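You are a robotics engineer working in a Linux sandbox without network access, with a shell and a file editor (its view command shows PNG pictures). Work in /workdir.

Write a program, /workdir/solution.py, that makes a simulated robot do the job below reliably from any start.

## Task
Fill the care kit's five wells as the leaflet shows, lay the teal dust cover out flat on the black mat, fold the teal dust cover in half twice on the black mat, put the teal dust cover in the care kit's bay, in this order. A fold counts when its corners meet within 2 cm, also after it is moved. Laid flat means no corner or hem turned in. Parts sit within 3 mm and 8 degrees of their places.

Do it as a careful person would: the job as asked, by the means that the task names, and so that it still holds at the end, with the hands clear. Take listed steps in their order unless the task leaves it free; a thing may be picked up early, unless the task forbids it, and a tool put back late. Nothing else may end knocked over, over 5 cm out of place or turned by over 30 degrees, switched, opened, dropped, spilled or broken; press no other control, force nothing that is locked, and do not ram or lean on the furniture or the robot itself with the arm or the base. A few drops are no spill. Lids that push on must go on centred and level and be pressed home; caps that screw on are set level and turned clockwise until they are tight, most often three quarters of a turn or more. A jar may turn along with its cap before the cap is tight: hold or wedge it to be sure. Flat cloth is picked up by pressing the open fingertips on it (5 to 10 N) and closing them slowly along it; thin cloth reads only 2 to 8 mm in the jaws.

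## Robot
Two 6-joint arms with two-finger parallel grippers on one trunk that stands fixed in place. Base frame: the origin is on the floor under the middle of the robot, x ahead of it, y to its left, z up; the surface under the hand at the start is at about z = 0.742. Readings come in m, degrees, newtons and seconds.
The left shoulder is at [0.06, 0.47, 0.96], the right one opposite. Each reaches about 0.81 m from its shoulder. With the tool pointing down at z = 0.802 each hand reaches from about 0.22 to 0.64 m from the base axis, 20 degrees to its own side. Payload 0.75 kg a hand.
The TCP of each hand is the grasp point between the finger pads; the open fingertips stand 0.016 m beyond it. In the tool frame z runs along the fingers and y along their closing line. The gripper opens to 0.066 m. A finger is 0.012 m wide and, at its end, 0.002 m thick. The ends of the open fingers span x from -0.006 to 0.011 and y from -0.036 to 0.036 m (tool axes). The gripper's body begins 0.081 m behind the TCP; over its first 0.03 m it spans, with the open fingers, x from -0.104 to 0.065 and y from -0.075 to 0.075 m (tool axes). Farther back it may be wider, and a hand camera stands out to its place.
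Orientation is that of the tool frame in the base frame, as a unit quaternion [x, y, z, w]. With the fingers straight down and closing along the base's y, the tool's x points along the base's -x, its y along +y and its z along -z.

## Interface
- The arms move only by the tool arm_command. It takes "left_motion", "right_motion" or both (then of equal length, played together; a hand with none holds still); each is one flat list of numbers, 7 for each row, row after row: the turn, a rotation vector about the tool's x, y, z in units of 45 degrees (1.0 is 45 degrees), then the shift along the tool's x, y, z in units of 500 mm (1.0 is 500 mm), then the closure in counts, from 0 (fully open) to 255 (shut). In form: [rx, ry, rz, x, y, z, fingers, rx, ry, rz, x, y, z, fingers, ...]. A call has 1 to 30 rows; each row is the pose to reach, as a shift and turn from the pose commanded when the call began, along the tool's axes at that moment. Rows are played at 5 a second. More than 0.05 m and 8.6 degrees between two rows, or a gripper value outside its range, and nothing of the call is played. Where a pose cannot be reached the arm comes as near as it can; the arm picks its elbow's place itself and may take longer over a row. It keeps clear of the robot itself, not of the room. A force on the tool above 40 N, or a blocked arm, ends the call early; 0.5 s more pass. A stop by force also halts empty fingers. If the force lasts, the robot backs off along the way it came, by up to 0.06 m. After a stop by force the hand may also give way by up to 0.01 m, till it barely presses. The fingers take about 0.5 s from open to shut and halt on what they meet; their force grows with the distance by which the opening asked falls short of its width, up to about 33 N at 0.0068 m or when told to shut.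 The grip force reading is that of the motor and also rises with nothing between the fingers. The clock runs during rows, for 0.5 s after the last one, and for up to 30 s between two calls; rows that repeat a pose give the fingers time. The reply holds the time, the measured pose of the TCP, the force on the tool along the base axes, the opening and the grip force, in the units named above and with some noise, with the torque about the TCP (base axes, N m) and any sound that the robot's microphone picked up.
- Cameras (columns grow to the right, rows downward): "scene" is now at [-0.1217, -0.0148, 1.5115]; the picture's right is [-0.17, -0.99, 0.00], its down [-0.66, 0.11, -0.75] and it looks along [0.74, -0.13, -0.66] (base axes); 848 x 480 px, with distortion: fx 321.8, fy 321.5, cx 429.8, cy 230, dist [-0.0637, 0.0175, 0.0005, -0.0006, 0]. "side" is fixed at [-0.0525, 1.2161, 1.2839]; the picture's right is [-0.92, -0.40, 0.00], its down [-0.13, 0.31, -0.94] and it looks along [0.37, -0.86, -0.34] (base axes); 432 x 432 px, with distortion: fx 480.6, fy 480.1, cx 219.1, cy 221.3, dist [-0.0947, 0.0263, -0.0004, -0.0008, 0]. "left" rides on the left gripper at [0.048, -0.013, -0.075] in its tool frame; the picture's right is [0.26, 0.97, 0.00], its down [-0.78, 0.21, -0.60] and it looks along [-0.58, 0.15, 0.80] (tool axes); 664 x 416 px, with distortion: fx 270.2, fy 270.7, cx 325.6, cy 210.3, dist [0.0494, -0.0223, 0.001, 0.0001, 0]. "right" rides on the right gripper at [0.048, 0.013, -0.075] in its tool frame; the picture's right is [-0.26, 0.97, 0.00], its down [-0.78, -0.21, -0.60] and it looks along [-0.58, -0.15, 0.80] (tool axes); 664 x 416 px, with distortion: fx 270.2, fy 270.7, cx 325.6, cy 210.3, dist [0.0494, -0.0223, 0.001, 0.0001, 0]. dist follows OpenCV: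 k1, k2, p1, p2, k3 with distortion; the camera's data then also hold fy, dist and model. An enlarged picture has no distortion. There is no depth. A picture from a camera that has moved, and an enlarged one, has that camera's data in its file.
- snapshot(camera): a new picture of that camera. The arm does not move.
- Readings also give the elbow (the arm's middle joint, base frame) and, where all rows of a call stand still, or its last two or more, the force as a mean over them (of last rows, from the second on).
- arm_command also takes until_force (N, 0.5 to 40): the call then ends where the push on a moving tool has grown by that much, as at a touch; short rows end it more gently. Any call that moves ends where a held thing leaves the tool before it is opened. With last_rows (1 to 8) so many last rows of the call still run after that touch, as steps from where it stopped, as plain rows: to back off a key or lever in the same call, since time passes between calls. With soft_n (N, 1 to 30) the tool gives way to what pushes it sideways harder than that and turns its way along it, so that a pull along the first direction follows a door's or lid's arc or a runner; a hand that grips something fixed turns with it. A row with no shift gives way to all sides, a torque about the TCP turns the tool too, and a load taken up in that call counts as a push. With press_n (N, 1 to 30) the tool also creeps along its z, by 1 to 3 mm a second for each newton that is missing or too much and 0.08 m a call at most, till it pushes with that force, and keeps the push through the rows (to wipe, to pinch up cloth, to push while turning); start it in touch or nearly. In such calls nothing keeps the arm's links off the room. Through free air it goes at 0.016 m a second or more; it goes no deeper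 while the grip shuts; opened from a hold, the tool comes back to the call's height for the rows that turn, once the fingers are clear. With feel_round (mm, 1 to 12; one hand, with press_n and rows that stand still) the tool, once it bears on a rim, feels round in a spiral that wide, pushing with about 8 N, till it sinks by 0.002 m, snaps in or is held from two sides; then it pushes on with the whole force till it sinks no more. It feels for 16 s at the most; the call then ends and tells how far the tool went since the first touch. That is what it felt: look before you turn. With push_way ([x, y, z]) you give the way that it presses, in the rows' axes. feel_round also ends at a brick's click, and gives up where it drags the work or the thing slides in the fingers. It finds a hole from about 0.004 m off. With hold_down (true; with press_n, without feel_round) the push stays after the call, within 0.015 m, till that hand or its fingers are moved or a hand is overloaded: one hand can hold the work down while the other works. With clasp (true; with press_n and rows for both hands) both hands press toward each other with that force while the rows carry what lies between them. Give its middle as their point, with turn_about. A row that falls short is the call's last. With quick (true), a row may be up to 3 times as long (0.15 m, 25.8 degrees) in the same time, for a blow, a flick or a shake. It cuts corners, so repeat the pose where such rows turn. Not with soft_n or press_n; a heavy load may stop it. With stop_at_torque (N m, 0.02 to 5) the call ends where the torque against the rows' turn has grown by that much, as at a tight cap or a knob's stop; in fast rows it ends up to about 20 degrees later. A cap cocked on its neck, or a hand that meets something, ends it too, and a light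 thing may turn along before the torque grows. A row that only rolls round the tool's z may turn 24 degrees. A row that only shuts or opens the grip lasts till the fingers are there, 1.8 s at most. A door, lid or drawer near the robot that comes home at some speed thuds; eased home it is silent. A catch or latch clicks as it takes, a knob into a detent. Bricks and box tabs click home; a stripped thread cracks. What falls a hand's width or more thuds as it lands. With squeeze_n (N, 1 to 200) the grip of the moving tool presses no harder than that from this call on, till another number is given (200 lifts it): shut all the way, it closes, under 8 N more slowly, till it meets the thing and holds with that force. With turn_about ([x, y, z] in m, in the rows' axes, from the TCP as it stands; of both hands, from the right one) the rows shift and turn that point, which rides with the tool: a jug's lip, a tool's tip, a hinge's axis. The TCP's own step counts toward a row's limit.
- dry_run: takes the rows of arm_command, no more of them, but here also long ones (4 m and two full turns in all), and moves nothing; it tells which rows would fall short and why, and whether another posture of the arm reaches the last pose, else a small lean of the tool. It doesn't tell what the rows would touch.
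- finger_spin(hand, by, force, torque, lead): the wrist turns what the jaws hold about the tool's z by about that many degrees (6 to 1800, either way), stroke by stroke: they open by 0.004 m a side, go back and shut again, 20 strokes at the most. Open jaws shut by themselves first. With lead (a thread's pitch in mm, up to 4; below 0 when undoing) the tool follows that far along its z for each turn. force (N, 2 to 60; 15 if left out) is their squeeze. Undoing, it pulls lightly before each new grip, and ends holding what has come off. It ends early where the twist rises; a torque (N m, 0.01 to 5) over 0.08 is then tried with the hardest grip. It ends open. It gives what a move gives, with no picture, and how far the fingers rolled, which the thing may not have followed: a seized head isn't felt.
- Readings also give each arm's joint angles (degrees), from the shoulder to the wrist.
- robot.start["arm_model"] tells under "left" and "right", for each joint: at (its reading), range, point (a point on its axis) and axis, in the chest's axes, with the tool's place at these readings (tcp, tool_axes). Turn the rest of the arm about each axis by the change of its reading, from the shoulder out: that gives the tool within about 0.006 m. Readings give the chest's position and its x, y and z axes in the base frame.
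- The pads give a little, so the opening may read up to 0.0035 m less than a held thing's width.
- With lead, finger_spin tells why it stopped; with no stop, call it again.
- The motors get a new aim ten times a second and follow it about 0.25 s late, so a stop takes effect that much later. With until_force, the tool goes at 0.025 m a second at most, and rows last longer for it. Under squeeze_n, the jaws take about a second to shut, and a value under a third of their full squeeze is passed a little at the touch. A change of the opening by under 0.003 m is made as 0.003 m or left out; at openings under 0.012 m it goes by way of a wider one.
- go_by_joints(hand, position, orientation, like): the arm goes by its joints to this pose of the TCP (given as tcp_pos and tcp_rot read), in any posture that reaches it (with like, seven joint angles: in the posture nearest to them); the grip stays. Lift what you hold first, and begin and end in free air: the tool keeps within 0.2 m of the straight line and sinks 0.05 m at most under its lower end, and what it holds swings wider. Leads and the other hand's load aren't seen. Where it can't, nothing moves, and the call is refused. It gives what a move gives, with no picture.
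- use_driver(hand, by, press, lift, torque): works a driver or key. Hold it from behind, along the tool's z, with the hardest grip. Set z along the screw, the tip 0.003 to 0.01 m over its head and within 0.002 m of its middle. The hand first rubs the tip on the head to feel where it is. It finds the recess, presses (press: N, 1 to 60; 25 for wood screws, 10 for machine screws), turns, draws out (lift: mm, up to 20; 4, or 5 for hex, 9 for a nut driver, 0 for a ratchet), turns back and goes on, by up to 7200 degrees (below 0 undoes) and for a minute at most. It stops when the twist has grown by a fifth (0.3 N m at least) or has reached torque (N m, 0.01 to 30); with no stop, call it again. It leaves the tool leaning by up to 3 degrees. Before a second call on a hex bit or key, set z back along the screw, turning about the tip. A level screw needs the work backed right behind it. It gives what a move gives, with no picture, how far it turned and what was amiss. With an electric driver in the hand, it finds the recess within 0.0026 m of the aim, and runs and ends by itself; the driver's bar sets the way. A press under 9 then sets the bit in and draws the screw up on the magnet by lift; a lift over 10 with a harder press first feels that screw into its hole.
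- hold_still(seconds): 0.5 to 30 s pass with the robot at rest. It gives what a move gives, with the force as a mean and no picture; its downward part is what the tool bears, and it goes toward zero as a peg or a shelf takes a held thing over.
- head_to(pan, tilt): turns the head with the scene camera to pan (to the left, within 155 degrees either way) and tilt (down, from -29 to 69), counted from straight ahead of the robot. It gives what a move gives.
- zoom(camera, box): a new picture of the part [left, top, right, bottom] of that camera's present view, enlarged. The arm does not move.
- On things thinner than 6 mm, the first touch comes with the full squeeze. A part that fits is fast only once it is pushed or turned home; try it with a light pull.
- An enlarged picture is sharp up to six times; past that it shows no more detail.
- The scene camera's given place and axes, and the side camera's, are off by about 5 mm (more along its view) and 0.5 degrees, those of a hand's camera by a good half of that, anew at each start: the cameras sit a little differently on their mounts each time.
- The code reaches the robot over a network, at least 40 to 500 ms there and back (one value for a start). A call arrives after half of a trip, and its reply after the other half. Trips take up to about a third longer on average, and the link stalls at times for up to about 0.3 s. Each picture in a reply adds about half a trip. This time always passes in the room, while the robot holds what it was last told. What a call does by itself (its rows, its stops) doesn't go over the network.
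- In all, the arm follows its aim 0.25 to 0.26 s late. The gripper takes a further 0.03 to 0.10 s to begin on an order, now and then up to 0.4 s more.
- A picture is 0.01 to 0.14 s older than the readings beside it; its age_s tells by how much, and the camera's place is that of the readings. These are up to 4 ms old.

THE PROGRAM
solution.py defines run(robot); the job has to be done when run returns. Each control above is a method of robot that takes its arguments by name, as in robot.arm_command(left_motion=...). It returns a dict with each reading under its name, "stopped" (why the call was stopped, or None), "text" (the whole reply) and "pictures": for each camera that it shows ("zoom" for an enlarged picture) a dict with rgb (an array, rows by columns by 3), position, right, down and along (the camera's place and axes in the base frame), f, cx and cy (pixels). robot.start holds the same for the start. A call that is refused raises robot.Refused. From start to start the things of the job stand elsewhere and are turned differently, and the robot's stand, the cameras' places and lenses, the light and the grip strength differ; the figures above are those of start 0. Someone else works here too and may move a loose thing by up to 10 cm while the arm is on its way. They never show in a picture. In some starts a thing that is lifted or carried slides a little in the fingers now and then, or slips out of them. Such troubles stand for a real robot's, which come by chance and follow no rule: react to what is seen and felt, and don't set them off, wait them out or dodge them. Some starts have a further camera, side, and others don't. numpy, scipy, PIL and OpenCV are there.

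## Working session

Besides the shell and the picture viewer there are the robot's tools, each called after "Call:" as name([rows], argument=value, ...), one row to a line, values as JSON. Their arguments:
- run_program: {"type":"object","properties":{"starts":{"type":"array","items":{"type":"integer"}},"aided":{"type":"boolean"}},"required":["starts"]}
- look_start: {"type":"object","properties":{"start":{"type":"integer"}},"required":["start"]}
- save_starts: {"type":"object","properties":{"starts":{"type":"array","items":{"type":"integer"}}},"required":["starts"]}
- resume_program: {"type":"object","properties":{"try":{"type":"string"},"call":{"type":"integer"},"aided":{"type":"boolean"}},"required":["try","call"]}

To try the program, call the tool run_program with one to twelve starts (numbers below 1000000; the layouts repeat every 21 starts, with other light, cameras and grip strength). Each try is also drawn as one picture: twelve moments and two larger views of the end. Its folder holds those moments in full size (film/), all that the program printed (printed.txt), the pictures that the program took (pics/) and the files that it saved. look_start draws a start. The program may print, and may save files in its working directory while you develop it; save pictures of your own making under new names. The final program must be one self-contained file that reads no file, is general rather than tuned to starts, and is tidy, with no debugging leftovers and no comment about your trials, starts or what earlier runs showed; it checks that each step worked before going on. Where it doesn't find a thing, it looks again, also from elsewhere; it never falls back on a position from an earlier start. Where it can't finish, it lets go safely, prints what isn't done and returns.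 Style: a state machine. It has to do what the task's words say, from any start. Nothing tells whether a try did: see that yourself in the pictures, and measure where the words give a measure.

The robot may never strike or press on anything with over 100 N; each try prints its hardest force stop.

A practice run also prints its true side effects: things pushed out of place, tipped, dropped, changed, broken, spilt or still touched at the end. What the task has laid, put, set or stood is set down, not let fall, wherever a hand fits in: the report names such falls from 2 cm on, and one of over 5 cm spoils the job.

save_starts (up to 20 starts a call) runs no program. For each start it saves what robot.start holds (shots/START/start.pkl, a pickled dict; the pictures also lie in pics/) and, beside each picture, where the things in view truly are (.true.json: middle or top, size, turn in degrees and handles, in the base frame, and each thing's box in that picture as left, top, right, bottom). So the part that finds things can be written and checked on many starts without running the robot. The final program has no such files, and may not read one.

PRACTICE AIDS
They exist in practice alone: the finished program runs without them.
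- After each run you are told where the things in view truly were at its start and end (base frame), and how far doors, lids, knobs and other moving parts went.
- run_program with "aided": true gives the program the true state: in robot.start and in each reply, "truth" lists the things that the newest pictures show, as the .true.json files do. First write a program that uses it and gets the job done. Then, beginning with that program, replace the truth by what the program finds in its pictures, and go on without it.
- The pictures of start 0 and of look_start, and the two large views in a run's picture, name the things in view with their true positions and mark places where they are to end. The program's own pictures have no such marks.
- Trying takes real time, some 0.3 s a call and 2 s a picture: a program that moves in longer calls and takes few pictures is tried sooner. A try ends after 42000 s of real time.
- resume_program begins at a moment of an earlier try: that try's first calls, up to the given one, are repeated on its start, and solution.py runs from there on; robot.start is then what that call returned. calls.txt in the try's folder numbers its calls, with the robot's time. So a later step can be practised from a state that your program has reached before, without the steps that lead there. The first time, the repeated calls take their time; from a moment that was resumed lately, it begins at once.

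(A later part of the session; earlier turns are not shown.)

View /workdir/pics/a.png

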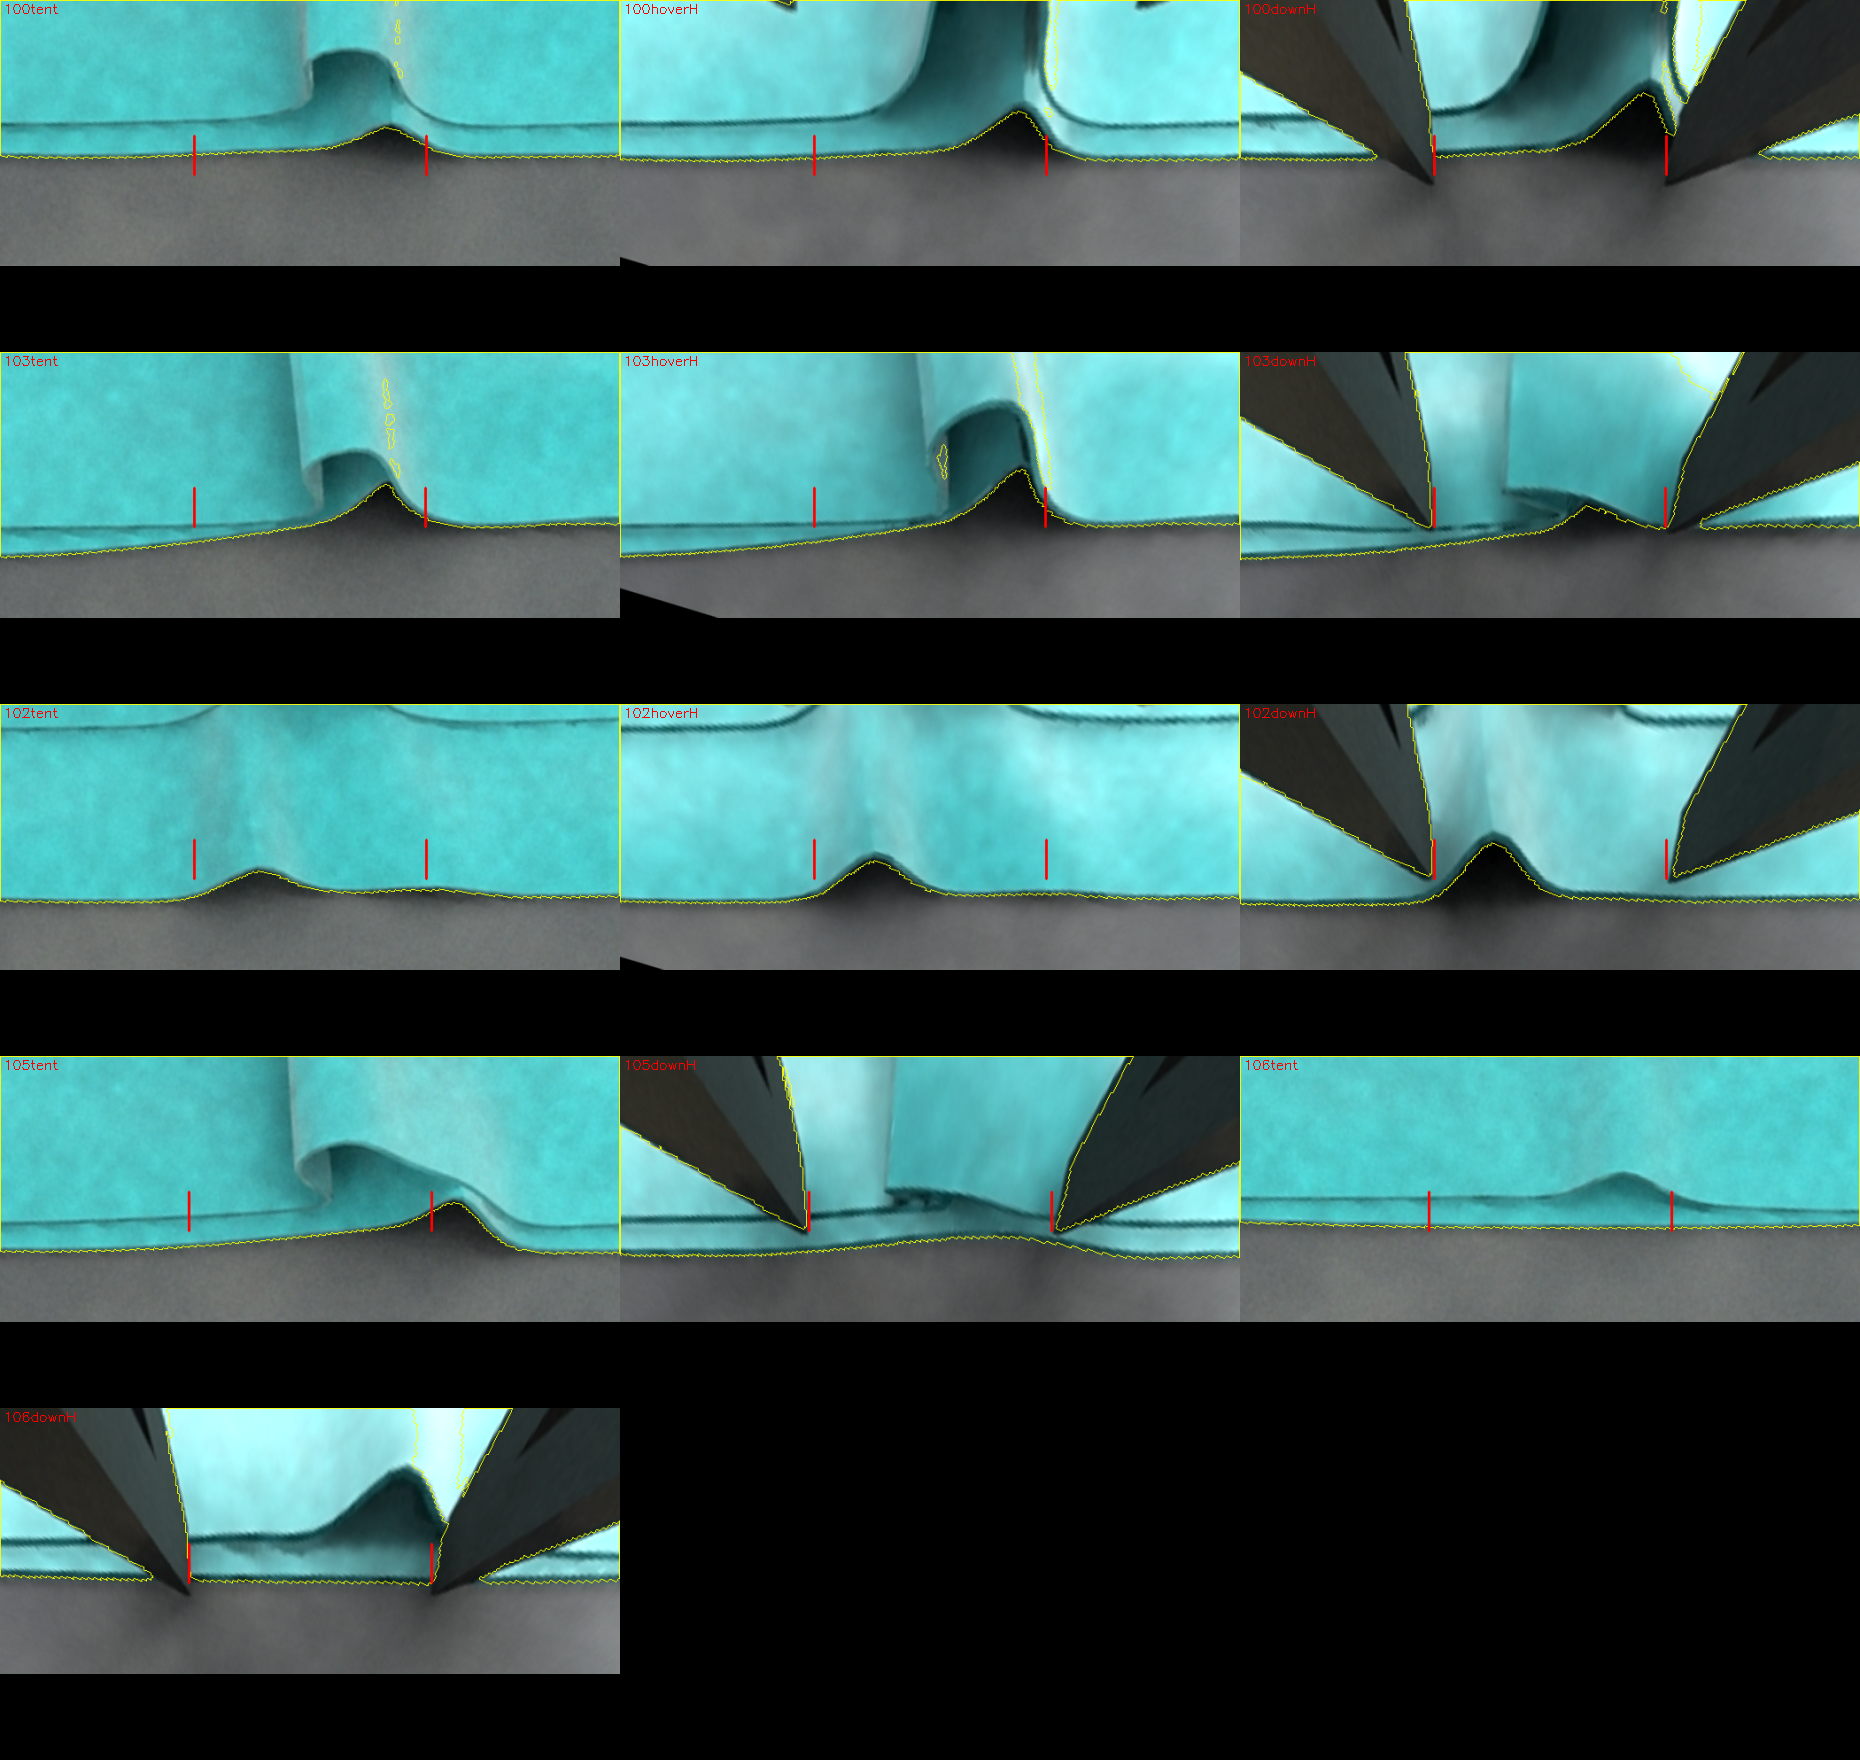

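```bash
cd /workdir/dev; cat p7_pinch.py; cat hooksm.py exp51.py; sed -n 1,40p p8a_items.py
```

```text
# ---------------------------------------------------------------- handling the cloth

STIFFNESS = np.array([340.0, 340.0, 340.0, 100.0, 100.0, 100.0])  # N m a radian, for each joint
PRESS = 7.0
LAYER = 0.002
DECK = Block((0.0, 0.0), 0.895, half=(0.157, 0.8))  # the robot's own


class Slip(Trouble):
    """What a hand held has left it."""


class Pinch:
    """Where and how a hand pinches cloth.

    layers counts the cloth under the finger on the tool's -y and +y side; still is the side (-1 or 1) whose
    finger stays put while the other sweeps, or 0 if both move.
    """

    def __init__(self, point, azimuth, tilt, opening, layers, still=0, cost=0.0):
        self.point, self.azimuth, self.tilt, self.opening = np.array(point[:2], float), azimuth, tilt, opening
        self.layers, self.still, self.cost = layers, still, cost
        self.base = MAT_Z

    def pose(self, rise=0.0, opening=None):
        """The tool's pose once the jaws have closed to this opening."""
        opening = max(self.opening if opening is None else opening, 2 * LAYER * max(*self.layers, 1))
        low, high = (max(LAYER * count - 0.001, 0.0006) for count in self.layers)
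        bank = float(np.clip((high - low) / opening, -0.12, 0.12))
        centre = self.point + self.still * way(self.azimuth + 90) * (self.opening - opening) / 2
        level = (low + high) / 2 + self.still * (high - low - bank * opening) / 2
        level += 0.005 * abs(math.sin(math.radians(self.tilt)))
        return tip_pose(at(centre, self.base + level + rise), attitude(self.azimuth, self.tilt, math.degrees(bank)))

    def shut(self):
        """Where the fingers meet."""
        return self.point + self.still * way(self.azimuth + 90) * self.opening / 2


def azimuth_of(axes):
    return heading(axes[:, 1]) - 90


def upright(arm, tip, azimuth):
    """The pose with the fingers' ends at tip, as upright as the reach and as near the azimuth as the wrist allows."""
    bearing = arm.bearing(tip)
    return leaned(arm, np.asarray(tip, float), attitude(bearing + np.clip(wrap(azimuth - bearing), -120, 120)))


def pinch_options(arm, point, jaw_way, opening, layers, still, blocks, cost=0.0):
    """The ways, best first, in which the arm can pinch with jaws that close along jaw_way."""
    options = []
    for flip in (1, -1):
        azimuth = jaw_way - 90 * flip
        swing = wrap(azimuth - arm.bearing(point))
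        for tilt in (-40, -34, -28, -20, -10, 0, 10, 20, 28, 34, 40) if abs(swing) < 165 else ():
            plan = Pinch(point, azimuth, tilt, opening, layers[::flip], still * flip)
            stretch = [arm.stretch(*plan.pose(0.0, width)) for width in (opening, 0.0)]
            plan.cost = cost + (tilt / 25) ** 2 + (swing / 80) ** 2 + max(0, max(stretch) - 0.57) * 80
            if min(stretch) > 0.24 and max(stretch) < 0.588:
                options.append(plan)
    for plan in sorted(options, key=lambda plan: plan.cost):
        if hand_gap(plan.pose(), opening, blocks) > 0.005:
            q = arm.posture(*plan.pose())
            if q is not None and abs(q[5]) < 2.88 and q[4] > 0.3 and forearm_gap(arm, q, blocks) > 0.01:
                yield plan


def plan_pinch(arm, outline, spot, jaw_way, blocks, weight, facing):
    """The best way for this arm to pinch the cloth at the spot, with jaws closing about along jaw_way; or None.

    If facing is a point, the hand's azimuth has to be toward it.
    """
    plans = []
    for off in sorted(range(-60, 61, 10), key=abs):
        cost = weight * (off / 20) ** 2
        if all(cost < plan.cost for plan in plans):
            point, opening = outline.bite(spot, jaw_way + off, 0.056)
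            layers = (outline.inside(point + np.outer([-1, 1], way(jaw_way + off)) * opening / 2) > 0).astype(int)
            options = pinch_options(arm, point, jaw_way + off, opening, layers, layers[1] - layers[0], blocks, cost)
            plans += itertools.islice((plan for plan in options
                                       if facing is None or way(plan.azimuth) @ unit(facing[:2] - spot) > -0.1), 1)
    return min(plans, key=lambda plan: plan.cost, default=None)


def plan_tip_pinch(arm, outline, tip, blocks, facing=None):
    """A pinch astride a pointed tip, or across the edge of a blunt one."""
    pointed = tip.angle < 118
    spot = tip.point + tip.inward * (0.022 if tip.angle < 85 else 0.016)
    return plan_pinch(arm, outline, spot, heading(tip.inward) + 90 * pointed, blocks, 1.0 if pointed else 0.3, facing)


def holds(arm):
    return arm.grip > 250 and arm.opening > 0.0003


def pressing(arm, q, force, opening):
    """The row that holds the fingertips at this posture and presses them down; it leads the joints past their friction."""
    pos, _, points, ways = arm.chain(q)
    levers, (sag, trail) = Arm.jacobian(pos, points, ways)[2], arm.play(q)
    return np.r_[q - sag - force * levers / STIFFNESS - trail * np.clip(levers / 0.15, -1, 1) * np.clip(force, 0, 1), counts(opening)]


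def pinch(rig, plans, blocks, tries=1):
    """Presses the open fingertips down, closes them slowly and lifts a little; returns the hands that hold cloth."""
    travel(rig, {name: plan.pose(0.035) for name, plan in plans.items()}, blocks,
           {name: plan.opening for name, plan in plans.items()})
    empty = dict(plans)
    for left in reversed(range(tries)):
        touch_down(rig, empty)
        gather(rig, empty)
        lift_pinch(rig, empty)
        empty = {name: plan for name, plan in empty.items() if not holds(rig[name])}
        if not empty or not left:
            break
        hook("note", "pinch again", list(empty))
        for name, plan in empty.items():
            plan.opening = min(plan.opening + 0.005, 0.064)
            rig.jaws([name], plan.opening)
    return [name for name in plans if name not in empty]


def touch_down(rig, plans):
    """Lowers the open fingertips onto the cloth and presses them down."""
    hook("hover", rig, plans)
    postures = rig.trace({name: [plan.pose()] for name, plan in plans.items()}, 0.035, 36)
    rig.send({name: rig.aims(name, postures[name]) + [pressing(rig[name], postures[name][-1], PRESS, plan.opening)]
              for name, plan in plans.items()})
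    hook("down", rig, plans)


def draw_back(rig, name, plan, shift):
    """Moves the pressing fingertips, and the top layer with them, by this shift."""
    arm, start, goal = rig[name], rig[name].tip[:2], plan.point + shift
    for _ in range(4):
        left = length(shift) - (arm.tip[:2] - start) @ unit(shift)
        if left < 0.0015:
            break
        rows = []
        for _ in range(3):
            plan.point = plan.point + unit(shift) * left / 3
            rows.append(pressing(arm, arm.nearest(*plan.pose(), arm.q), 0.6 * PRESS, plan.opening))
        rig.send({name: rows})
    plan.point = goal


def gather(rig, plans):
    """Closes the pressing fingertips slowly."""
    tracks = {name: [] for name in plans}
    for name, plan in plans.items():
        q = rig[name].q
        for share in np.linspace(1, 0, 17)[1:]:
            q = rig[name].nearest(*plan.pose(0.0, share * plan.opening), q)
            tracks[name].append(pressing(rig[name], q, PRESS * (0.4 + 0.5 * share), share * plan.opening))
    done = 0
    for least in range(1, 16, 2):
        if rig.send({name: track[done:] for name, track in tracks.items()}):
            break
        done = max(least, min(int(np.interp(-rig[name].opening, [-plan.opening, 0], [-1, 15])) for name, plan in plans.items()))
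    hook("shut", rig, plans)


def lift_pinch(rig, plans, rise=0.035):
    rig.jaws(plans, 0.0)
    for _ in range(3):
        if rig.move({name: [plan.pose(rise, 0.0)] for name, plan in plans.items()}, speed=0.05, opening=0.0):
            break
    hook("lift", rig, plans)


def grip_ridge(rig, name, plan, point):
    """Opens the jaws over the ridge that they have raised, and shuts them on it at this point without pressing down."""
    rig.move({name: [plan.pose(0.004, 0.0)]}, 0.03)
    rig.move({name: [plan.pose(0.012, 0.0)]}, 0.02, opening=0.034)
    plan.point = point
    rig.move({name: [plan.pose(0.012, 0.0), plan.pose(0.004, 0.0)]}, 0.03)
    hook("astride", rig, {name: plan})
    rig.jaws([name], 0.0, 6)


def carry_along(rig, postures, holders=None):
    """Moves hands, of which these or all hold something, and goes on after a stop as long as they still hold it."""
    for _ in range(4):
        arrived = rig.follow(postures)
        if not all(holds(rig[name]) for name in holders or postures):
            raise Slip("the load slipped out of the fingers")
        if arrived:
            return
        done = int(np.argmin(sum(length(np.array(track) - rig[name].q) for name, track in postures.items())))
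        postures = {name: [rig[name].q] + track[min(done + 1, len(track) - 1):] for name, track in postures.items()}
    raise Trouble(f"the hand keeps being stopped: {rig.stopped}")


def carry(rig, paths, speed=0.13):
    carry_along(rig, rig.trace(paths, speed, 36))


def held_path(rig, pinches, steps):
    """Poses that carry what these pinches hold, taut and as one piece, through steps of (place, rise, turn)."""
    poses = {name: plan.pose(0.0, 0.0) for name, plan in pinches.items()}
    tips = {name: pos + axes @ TIP for name, (pos, axes) in poses.items()}
    middle, paths = np.mean(list(tips.values()), 0), {}
    for name, (_, axes) in poses.items():
        offset = tips[name] - middle + 0.0013 * unit(tips[name] - middle)
        turns = [rot(UP * math.radians(turn)) for *_, turn in steps]
        paths[name] = [leaned(rig[name], at(place, middle[2] + rise) + turn @ offset, turn @ axes, 0.585)
                       for (place, rise, _), turn in zip(steps, turns)]
    return paths


def let_go(rig, aways, opening=0.03):
    """Opens the jaws, each toward the given direction while its other finger stays put, and lifts them clear."""
    starts = {}
    for name, away in aways.items():
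        axes = rig[name].pose[1]
        shift = axes[:, 1] * float(np.clip(3 * (at(away, 0.0) @ axes[:, 1]), -1, 1)) * opening / 2
        starts[name] = rig[name].tip + at(shift, max(shift[2], 0.0) + 0.001), axes
    rig.move({name: [leaned(rig[name], tip, axes, 0.588)] for name, (tip, axes) in starts.items()}, 0.02, opening=opening)
    rig.move({name: [leaned(rig[name], tip + at(aways[name] * out, up), axes, 0.588) for out, up in ((0.004, 0.025), (0.01, 0.06))]
              for name, (tip, axes) in starts.items()}, speed=0.08, opening=opening)


def flat_axes(side, direction, dip, roll=0.0):
    """Tool axes for a flat grip from the left or the right: one finger above the other, pointing down by dip."""
    return attitude(side * direction, 90 - dip) @ rot([0, 0, -side * math.radians(90 + roll)])


def flat_pose(tip, axes, opening):
    """The pose that puts the end of the lower finger at tip."""
    return tip_pose(tip + axes[:, 1] * np.sign(axes[2, 1]) * opening / 2, axes)


def draw_out(rig, names, opening=0.018):
    """Opens leaning jaws above their lower fingers, and draws them back from the cloth."""
    paths = {}
    for name in names:
        tip, axes = rig[name].tip, rig[name].pose[1]
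        tip = tip + axes[:, 1] * np.clip(3 * axes[2, 1], -1, 1) * opening / 2
        paths[name] = [leaned(rig[name], tip - back * axes[:, 2], axes, 0.588) for back in (0.0, 0.07)]
    rig.move({name: path[:1] for name, path in paths.items()}, 0.02, opening=opening)
    rig.move({name: path[1:] for name, path in paths.items()}, 0.06)


def pointing_in(arm, tip, dip, roll):
    """The pose at tip in which the fingers point across to the other side, as far as the reach allows."""
    for direction in range(-90, -44, 2):
        axes = flat_axes(SIDE[arm.name], direction, dip, roll)
        if arm.stretch(*tip_pose(tip, axes)) < 0.58:
            break
    return leaned(arm, np.asarray(tip), axes, 0.582)
_hook=hook
def hook(*a):
    try: hook1(*a)
    except Trouble as e: print('hook',e)
    except Exception:
        import traceback; print(traceback.format_exc())
def seen(job): return job.rig.robot.thing('cover') is not None
def four(job):
    """near-left(top), far-left(bottom), near-right, far-right"""
    return mine(job)[job.order]
def I(a): return (np.asarray(a)*1e3).round().astype(int).tolist()
def ws(job): return [round(job.rig[h].opening*1e3,1) for h in (job.far,OTHER[job.far])]
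def ctx(job): return dict(far=getattr(job,'far',None),mat=(job.mat.centre,job.mat.turn),C=four(job) if seen(job) and hasattr(job,'order') else None)
def around(p,dx,dy,zs): return np.array([[p[0]+a,p[1]+b,z] for a in(-dx,dx) for b in(-dy,dy) for z in zs])
def ridge_frame(job):
    rig=job.rig
    if job.second:
        H,O=rig[OTHER[job.far]].tip,rig[job.far].tip; e=unit((H-O)[:2]); return H,e,-normal_of(e)
    L,R=rig['left'].tip,rig['right'].tip; e=unit((L-R)[:2]); return (L+R)/2,e,-normal_of(e)
def hook1(kind,*a):
    job=JOB; rig=job.rig
    if kind=='flat':
        C=mine(job); job.order=[int(np.argmax(C[:,:2]@v)) for v in ((-1,1),(1,1),(-1,-1),(1,-1))]; job.second=False; C=four(job)
        print('F flat z',I(C[:,2]-MAT_Z),'sides',I(length(C[[0,2,0,1]]-C[[1,3,2,3]])))
    elif kind in('ridge','pairs'):
        tag=a[1]+('2' if job.second and a[1][-1]!='2' else ''); m=(rig['left'].tip+rig['right'].tip)/2
        if tag in('ridge','half','hanging','laid'): rig.look('scene')
        elif tag=='hanging2': keep(job,rig.enlarge(around(m,.04,.13,(m[2]+.02,m[2]-.25))),tag,**ctx(job))
        elif tag=='laid2': rig.look('scene')
        else:
            keep(job,rig.enlarge(around(m,.12,.25,(MAT_Z,m[2]))),tag,**ctx(job)); keep(job,rig.look(OTHER[job.far]),tag+'H',**ctx(job))
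        o,e,n=ridge_frame(job); C=four(job)
        print('F %-8s'%tag,'ridge-wise',I((C[:,:2]-o[:2])@e),'cross',I((C[:,:2]-o[:2])@n),'z',I(C[:,2]-MAT_Z),ws(job))
    elif kind=='strip':
        _,along,out,P=a; job.second=True; C=four(job); job.frame=(P[1],out,along)
        print('F strip    out',I((C[:,:2]-P[1])@out),'along',I((C[:,:2]-P[1])@along),'z',I(C[:,2]-MAT_Z),'width',I((P[1]-P[0])@out),'skew',I((P[1]-P[0])@along),P[0].round(3))
        keep(job,rig.enlarge(around((P[0]+P[1])/2,.09,.07,(MAT_Z,))),'middle',P=P,**ctx(job))
    elif kind=='tent':
        P=a[1]; h=OTHER[job.far]; o,out,along=job.frame
        keep(job,rig.enlarge(around(o-.06*out,.09,.08,(MAT_Z,MAT_Z+.02))),'tent',**ctx(job)); C=four(job)
        print('F tent     out',I((C[:,:2]-o)@out),'along',I((C[:,:2]-o)@along),ws(job))
    elif kind in('hover','down','shut','lift','astride'):
        _,P=a
        if getattr(job,'second',0):
            for h,p in P.items():
                tag=kind+('O' if h==job.far else 'H'); (h!=job.far and kind!='hover' or kind=='lift') and keep(job,rig.look(h),tag,**ctx(job))
                if kind!='hover': print('   ',tag,'off',I(rig[h].pose[0]-p.pose(.035*(kind=='lift'),None if kind=='down' else 0)[0]),'w %.1f'%(rig[h].opening*1e3),lean(rig,h))
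    elif kind=='stack':
        tag=a[1]; job.second=False
        if tag=='laid': keep(job,rig.look('right'),'laid')
        C=four(job); c=C.mean(0); gap=length(C[:,None]-C[None]).max(); plan=length(C[:,None,:2]-C[None,:,:2]).max()
        print('F %-8s'%tag,I(C-at(c,MAT_Z)),'GAP %.0f plan %.0f'%(gap*1e3,plan*1e3),'' if tag=='mat' else 'from bay %s'%I(c[:2]-job.kit.bay))
        if gap<.08 and tag!='laid': keep(job,rig.enlarge(around(c,.06,.09,(MAT_Z,))),'stack'+tag,**ctx(job))
    elif kind=='stroke':
        _,S,tag=a
        for n,s in S.items():
            if tag=='down': print('  STROKE',n,s.corner,'out %.0f az %.0f tilt %d steep %.0f'%(heading(s.out),s.azimuth,s.tilt,np.degrees(s.steepest)))
            if tag=='shut': keep(job,rig.look(n),'scoop'); print('    shut tip',I(rig[n].tip-at(s.pin,MAT_Z)),'w %.1f'%(rig[n].opening*1e3))
    elif kind=='see':
        _,cam,tag=a; keep(job,cam,tag,**ctx(job)); print('SEE',tag,rig.robot.n,corners_txt(rig.robot),'area',job.cloth and round(job.cloth.area,4))
        if tag in('packet','strip'): print('   rect',job.cloth.rectangle())
        if tag=='inspect': job.second=False
    else: _hook(kind,*a)
def run(robot):
    global JOB
    spy,job,rig=quick_setup(robot); JOB=job; PICS.clear(); job.far=None
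    job.park(); job.see_cloth('inspect')
    if drive(job,'fold_once',spy.t+200,('stow','recover','inspect'))=='stow':
        job.park(); job.see_cloth('packet'); hook('stack',job,'mat')

# ---------------------------------------------------------------- the job

STRIP_TURN = 12.0  # the strip lies so far off the y axis that both hands reach its middle
CREASE_AT, SPINE_AT = np.array([0.48, 0.1]), np.array([0.32, 0.0])
INSET, CREASE_INSET, HEM_INSET, HEM_TILT, BARING = 0.026, 0.016, 0.004, 30, 0.012
# Laying down cloth that hangs by 0.15 m: how far the hands have still to go, and their height.
DRAPE = ((0.225, 0.16), (0.215, 0.143), (0.185, 0.127), (0.14, 0.105), (0.09, 0.072), (0.049, 0.034), (0.03, 0.014), (0.02, 0.01),
         (0.0, 0.008))
# Trailing the packet into the bay: place to the left of the bay's middle, and height.
INTO_BAY = ((0.17, 0.075), (-0.03, 0.075), (-0.07, 0.053), (-0.088, 0.03), (-0.094, 0.013))


class Job:
    def __init__(self, robot):
        self.rig = Rig(robot)
        self.mat = None
        self.blocks = []
        self.holder = None
        self.lays = self.rounds = 0
        self.span = None
        self.cloth = None
        self.missed = []
        self.kit, self.leaflet, self.heap_block = None, [], []
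        self.places, self.packed, self.tries = {}, set(), collections.Counter()
        self.number = self.move = self.load = self.direction = None
        self.far = self.tail = None
        self.ironed = False

    def rest_pose(self, name):
        arm = self.rig[name]
        bearing = SIDE[name] * 30
        return at(arm.shoulder[:2] + 0.28 * way(bearing), 1.06), attitude(bearing)

    def survey(self):
        rig = self.rig
        for name in HANDS:
            rig.jump(name, rig[name].posture(*self.rest_pose(name)))
        for pan, tilt in ((0, 48), (-15, 44), (15, 44), (0, 56)):
            rig.turn_head(pan, tilt)
```

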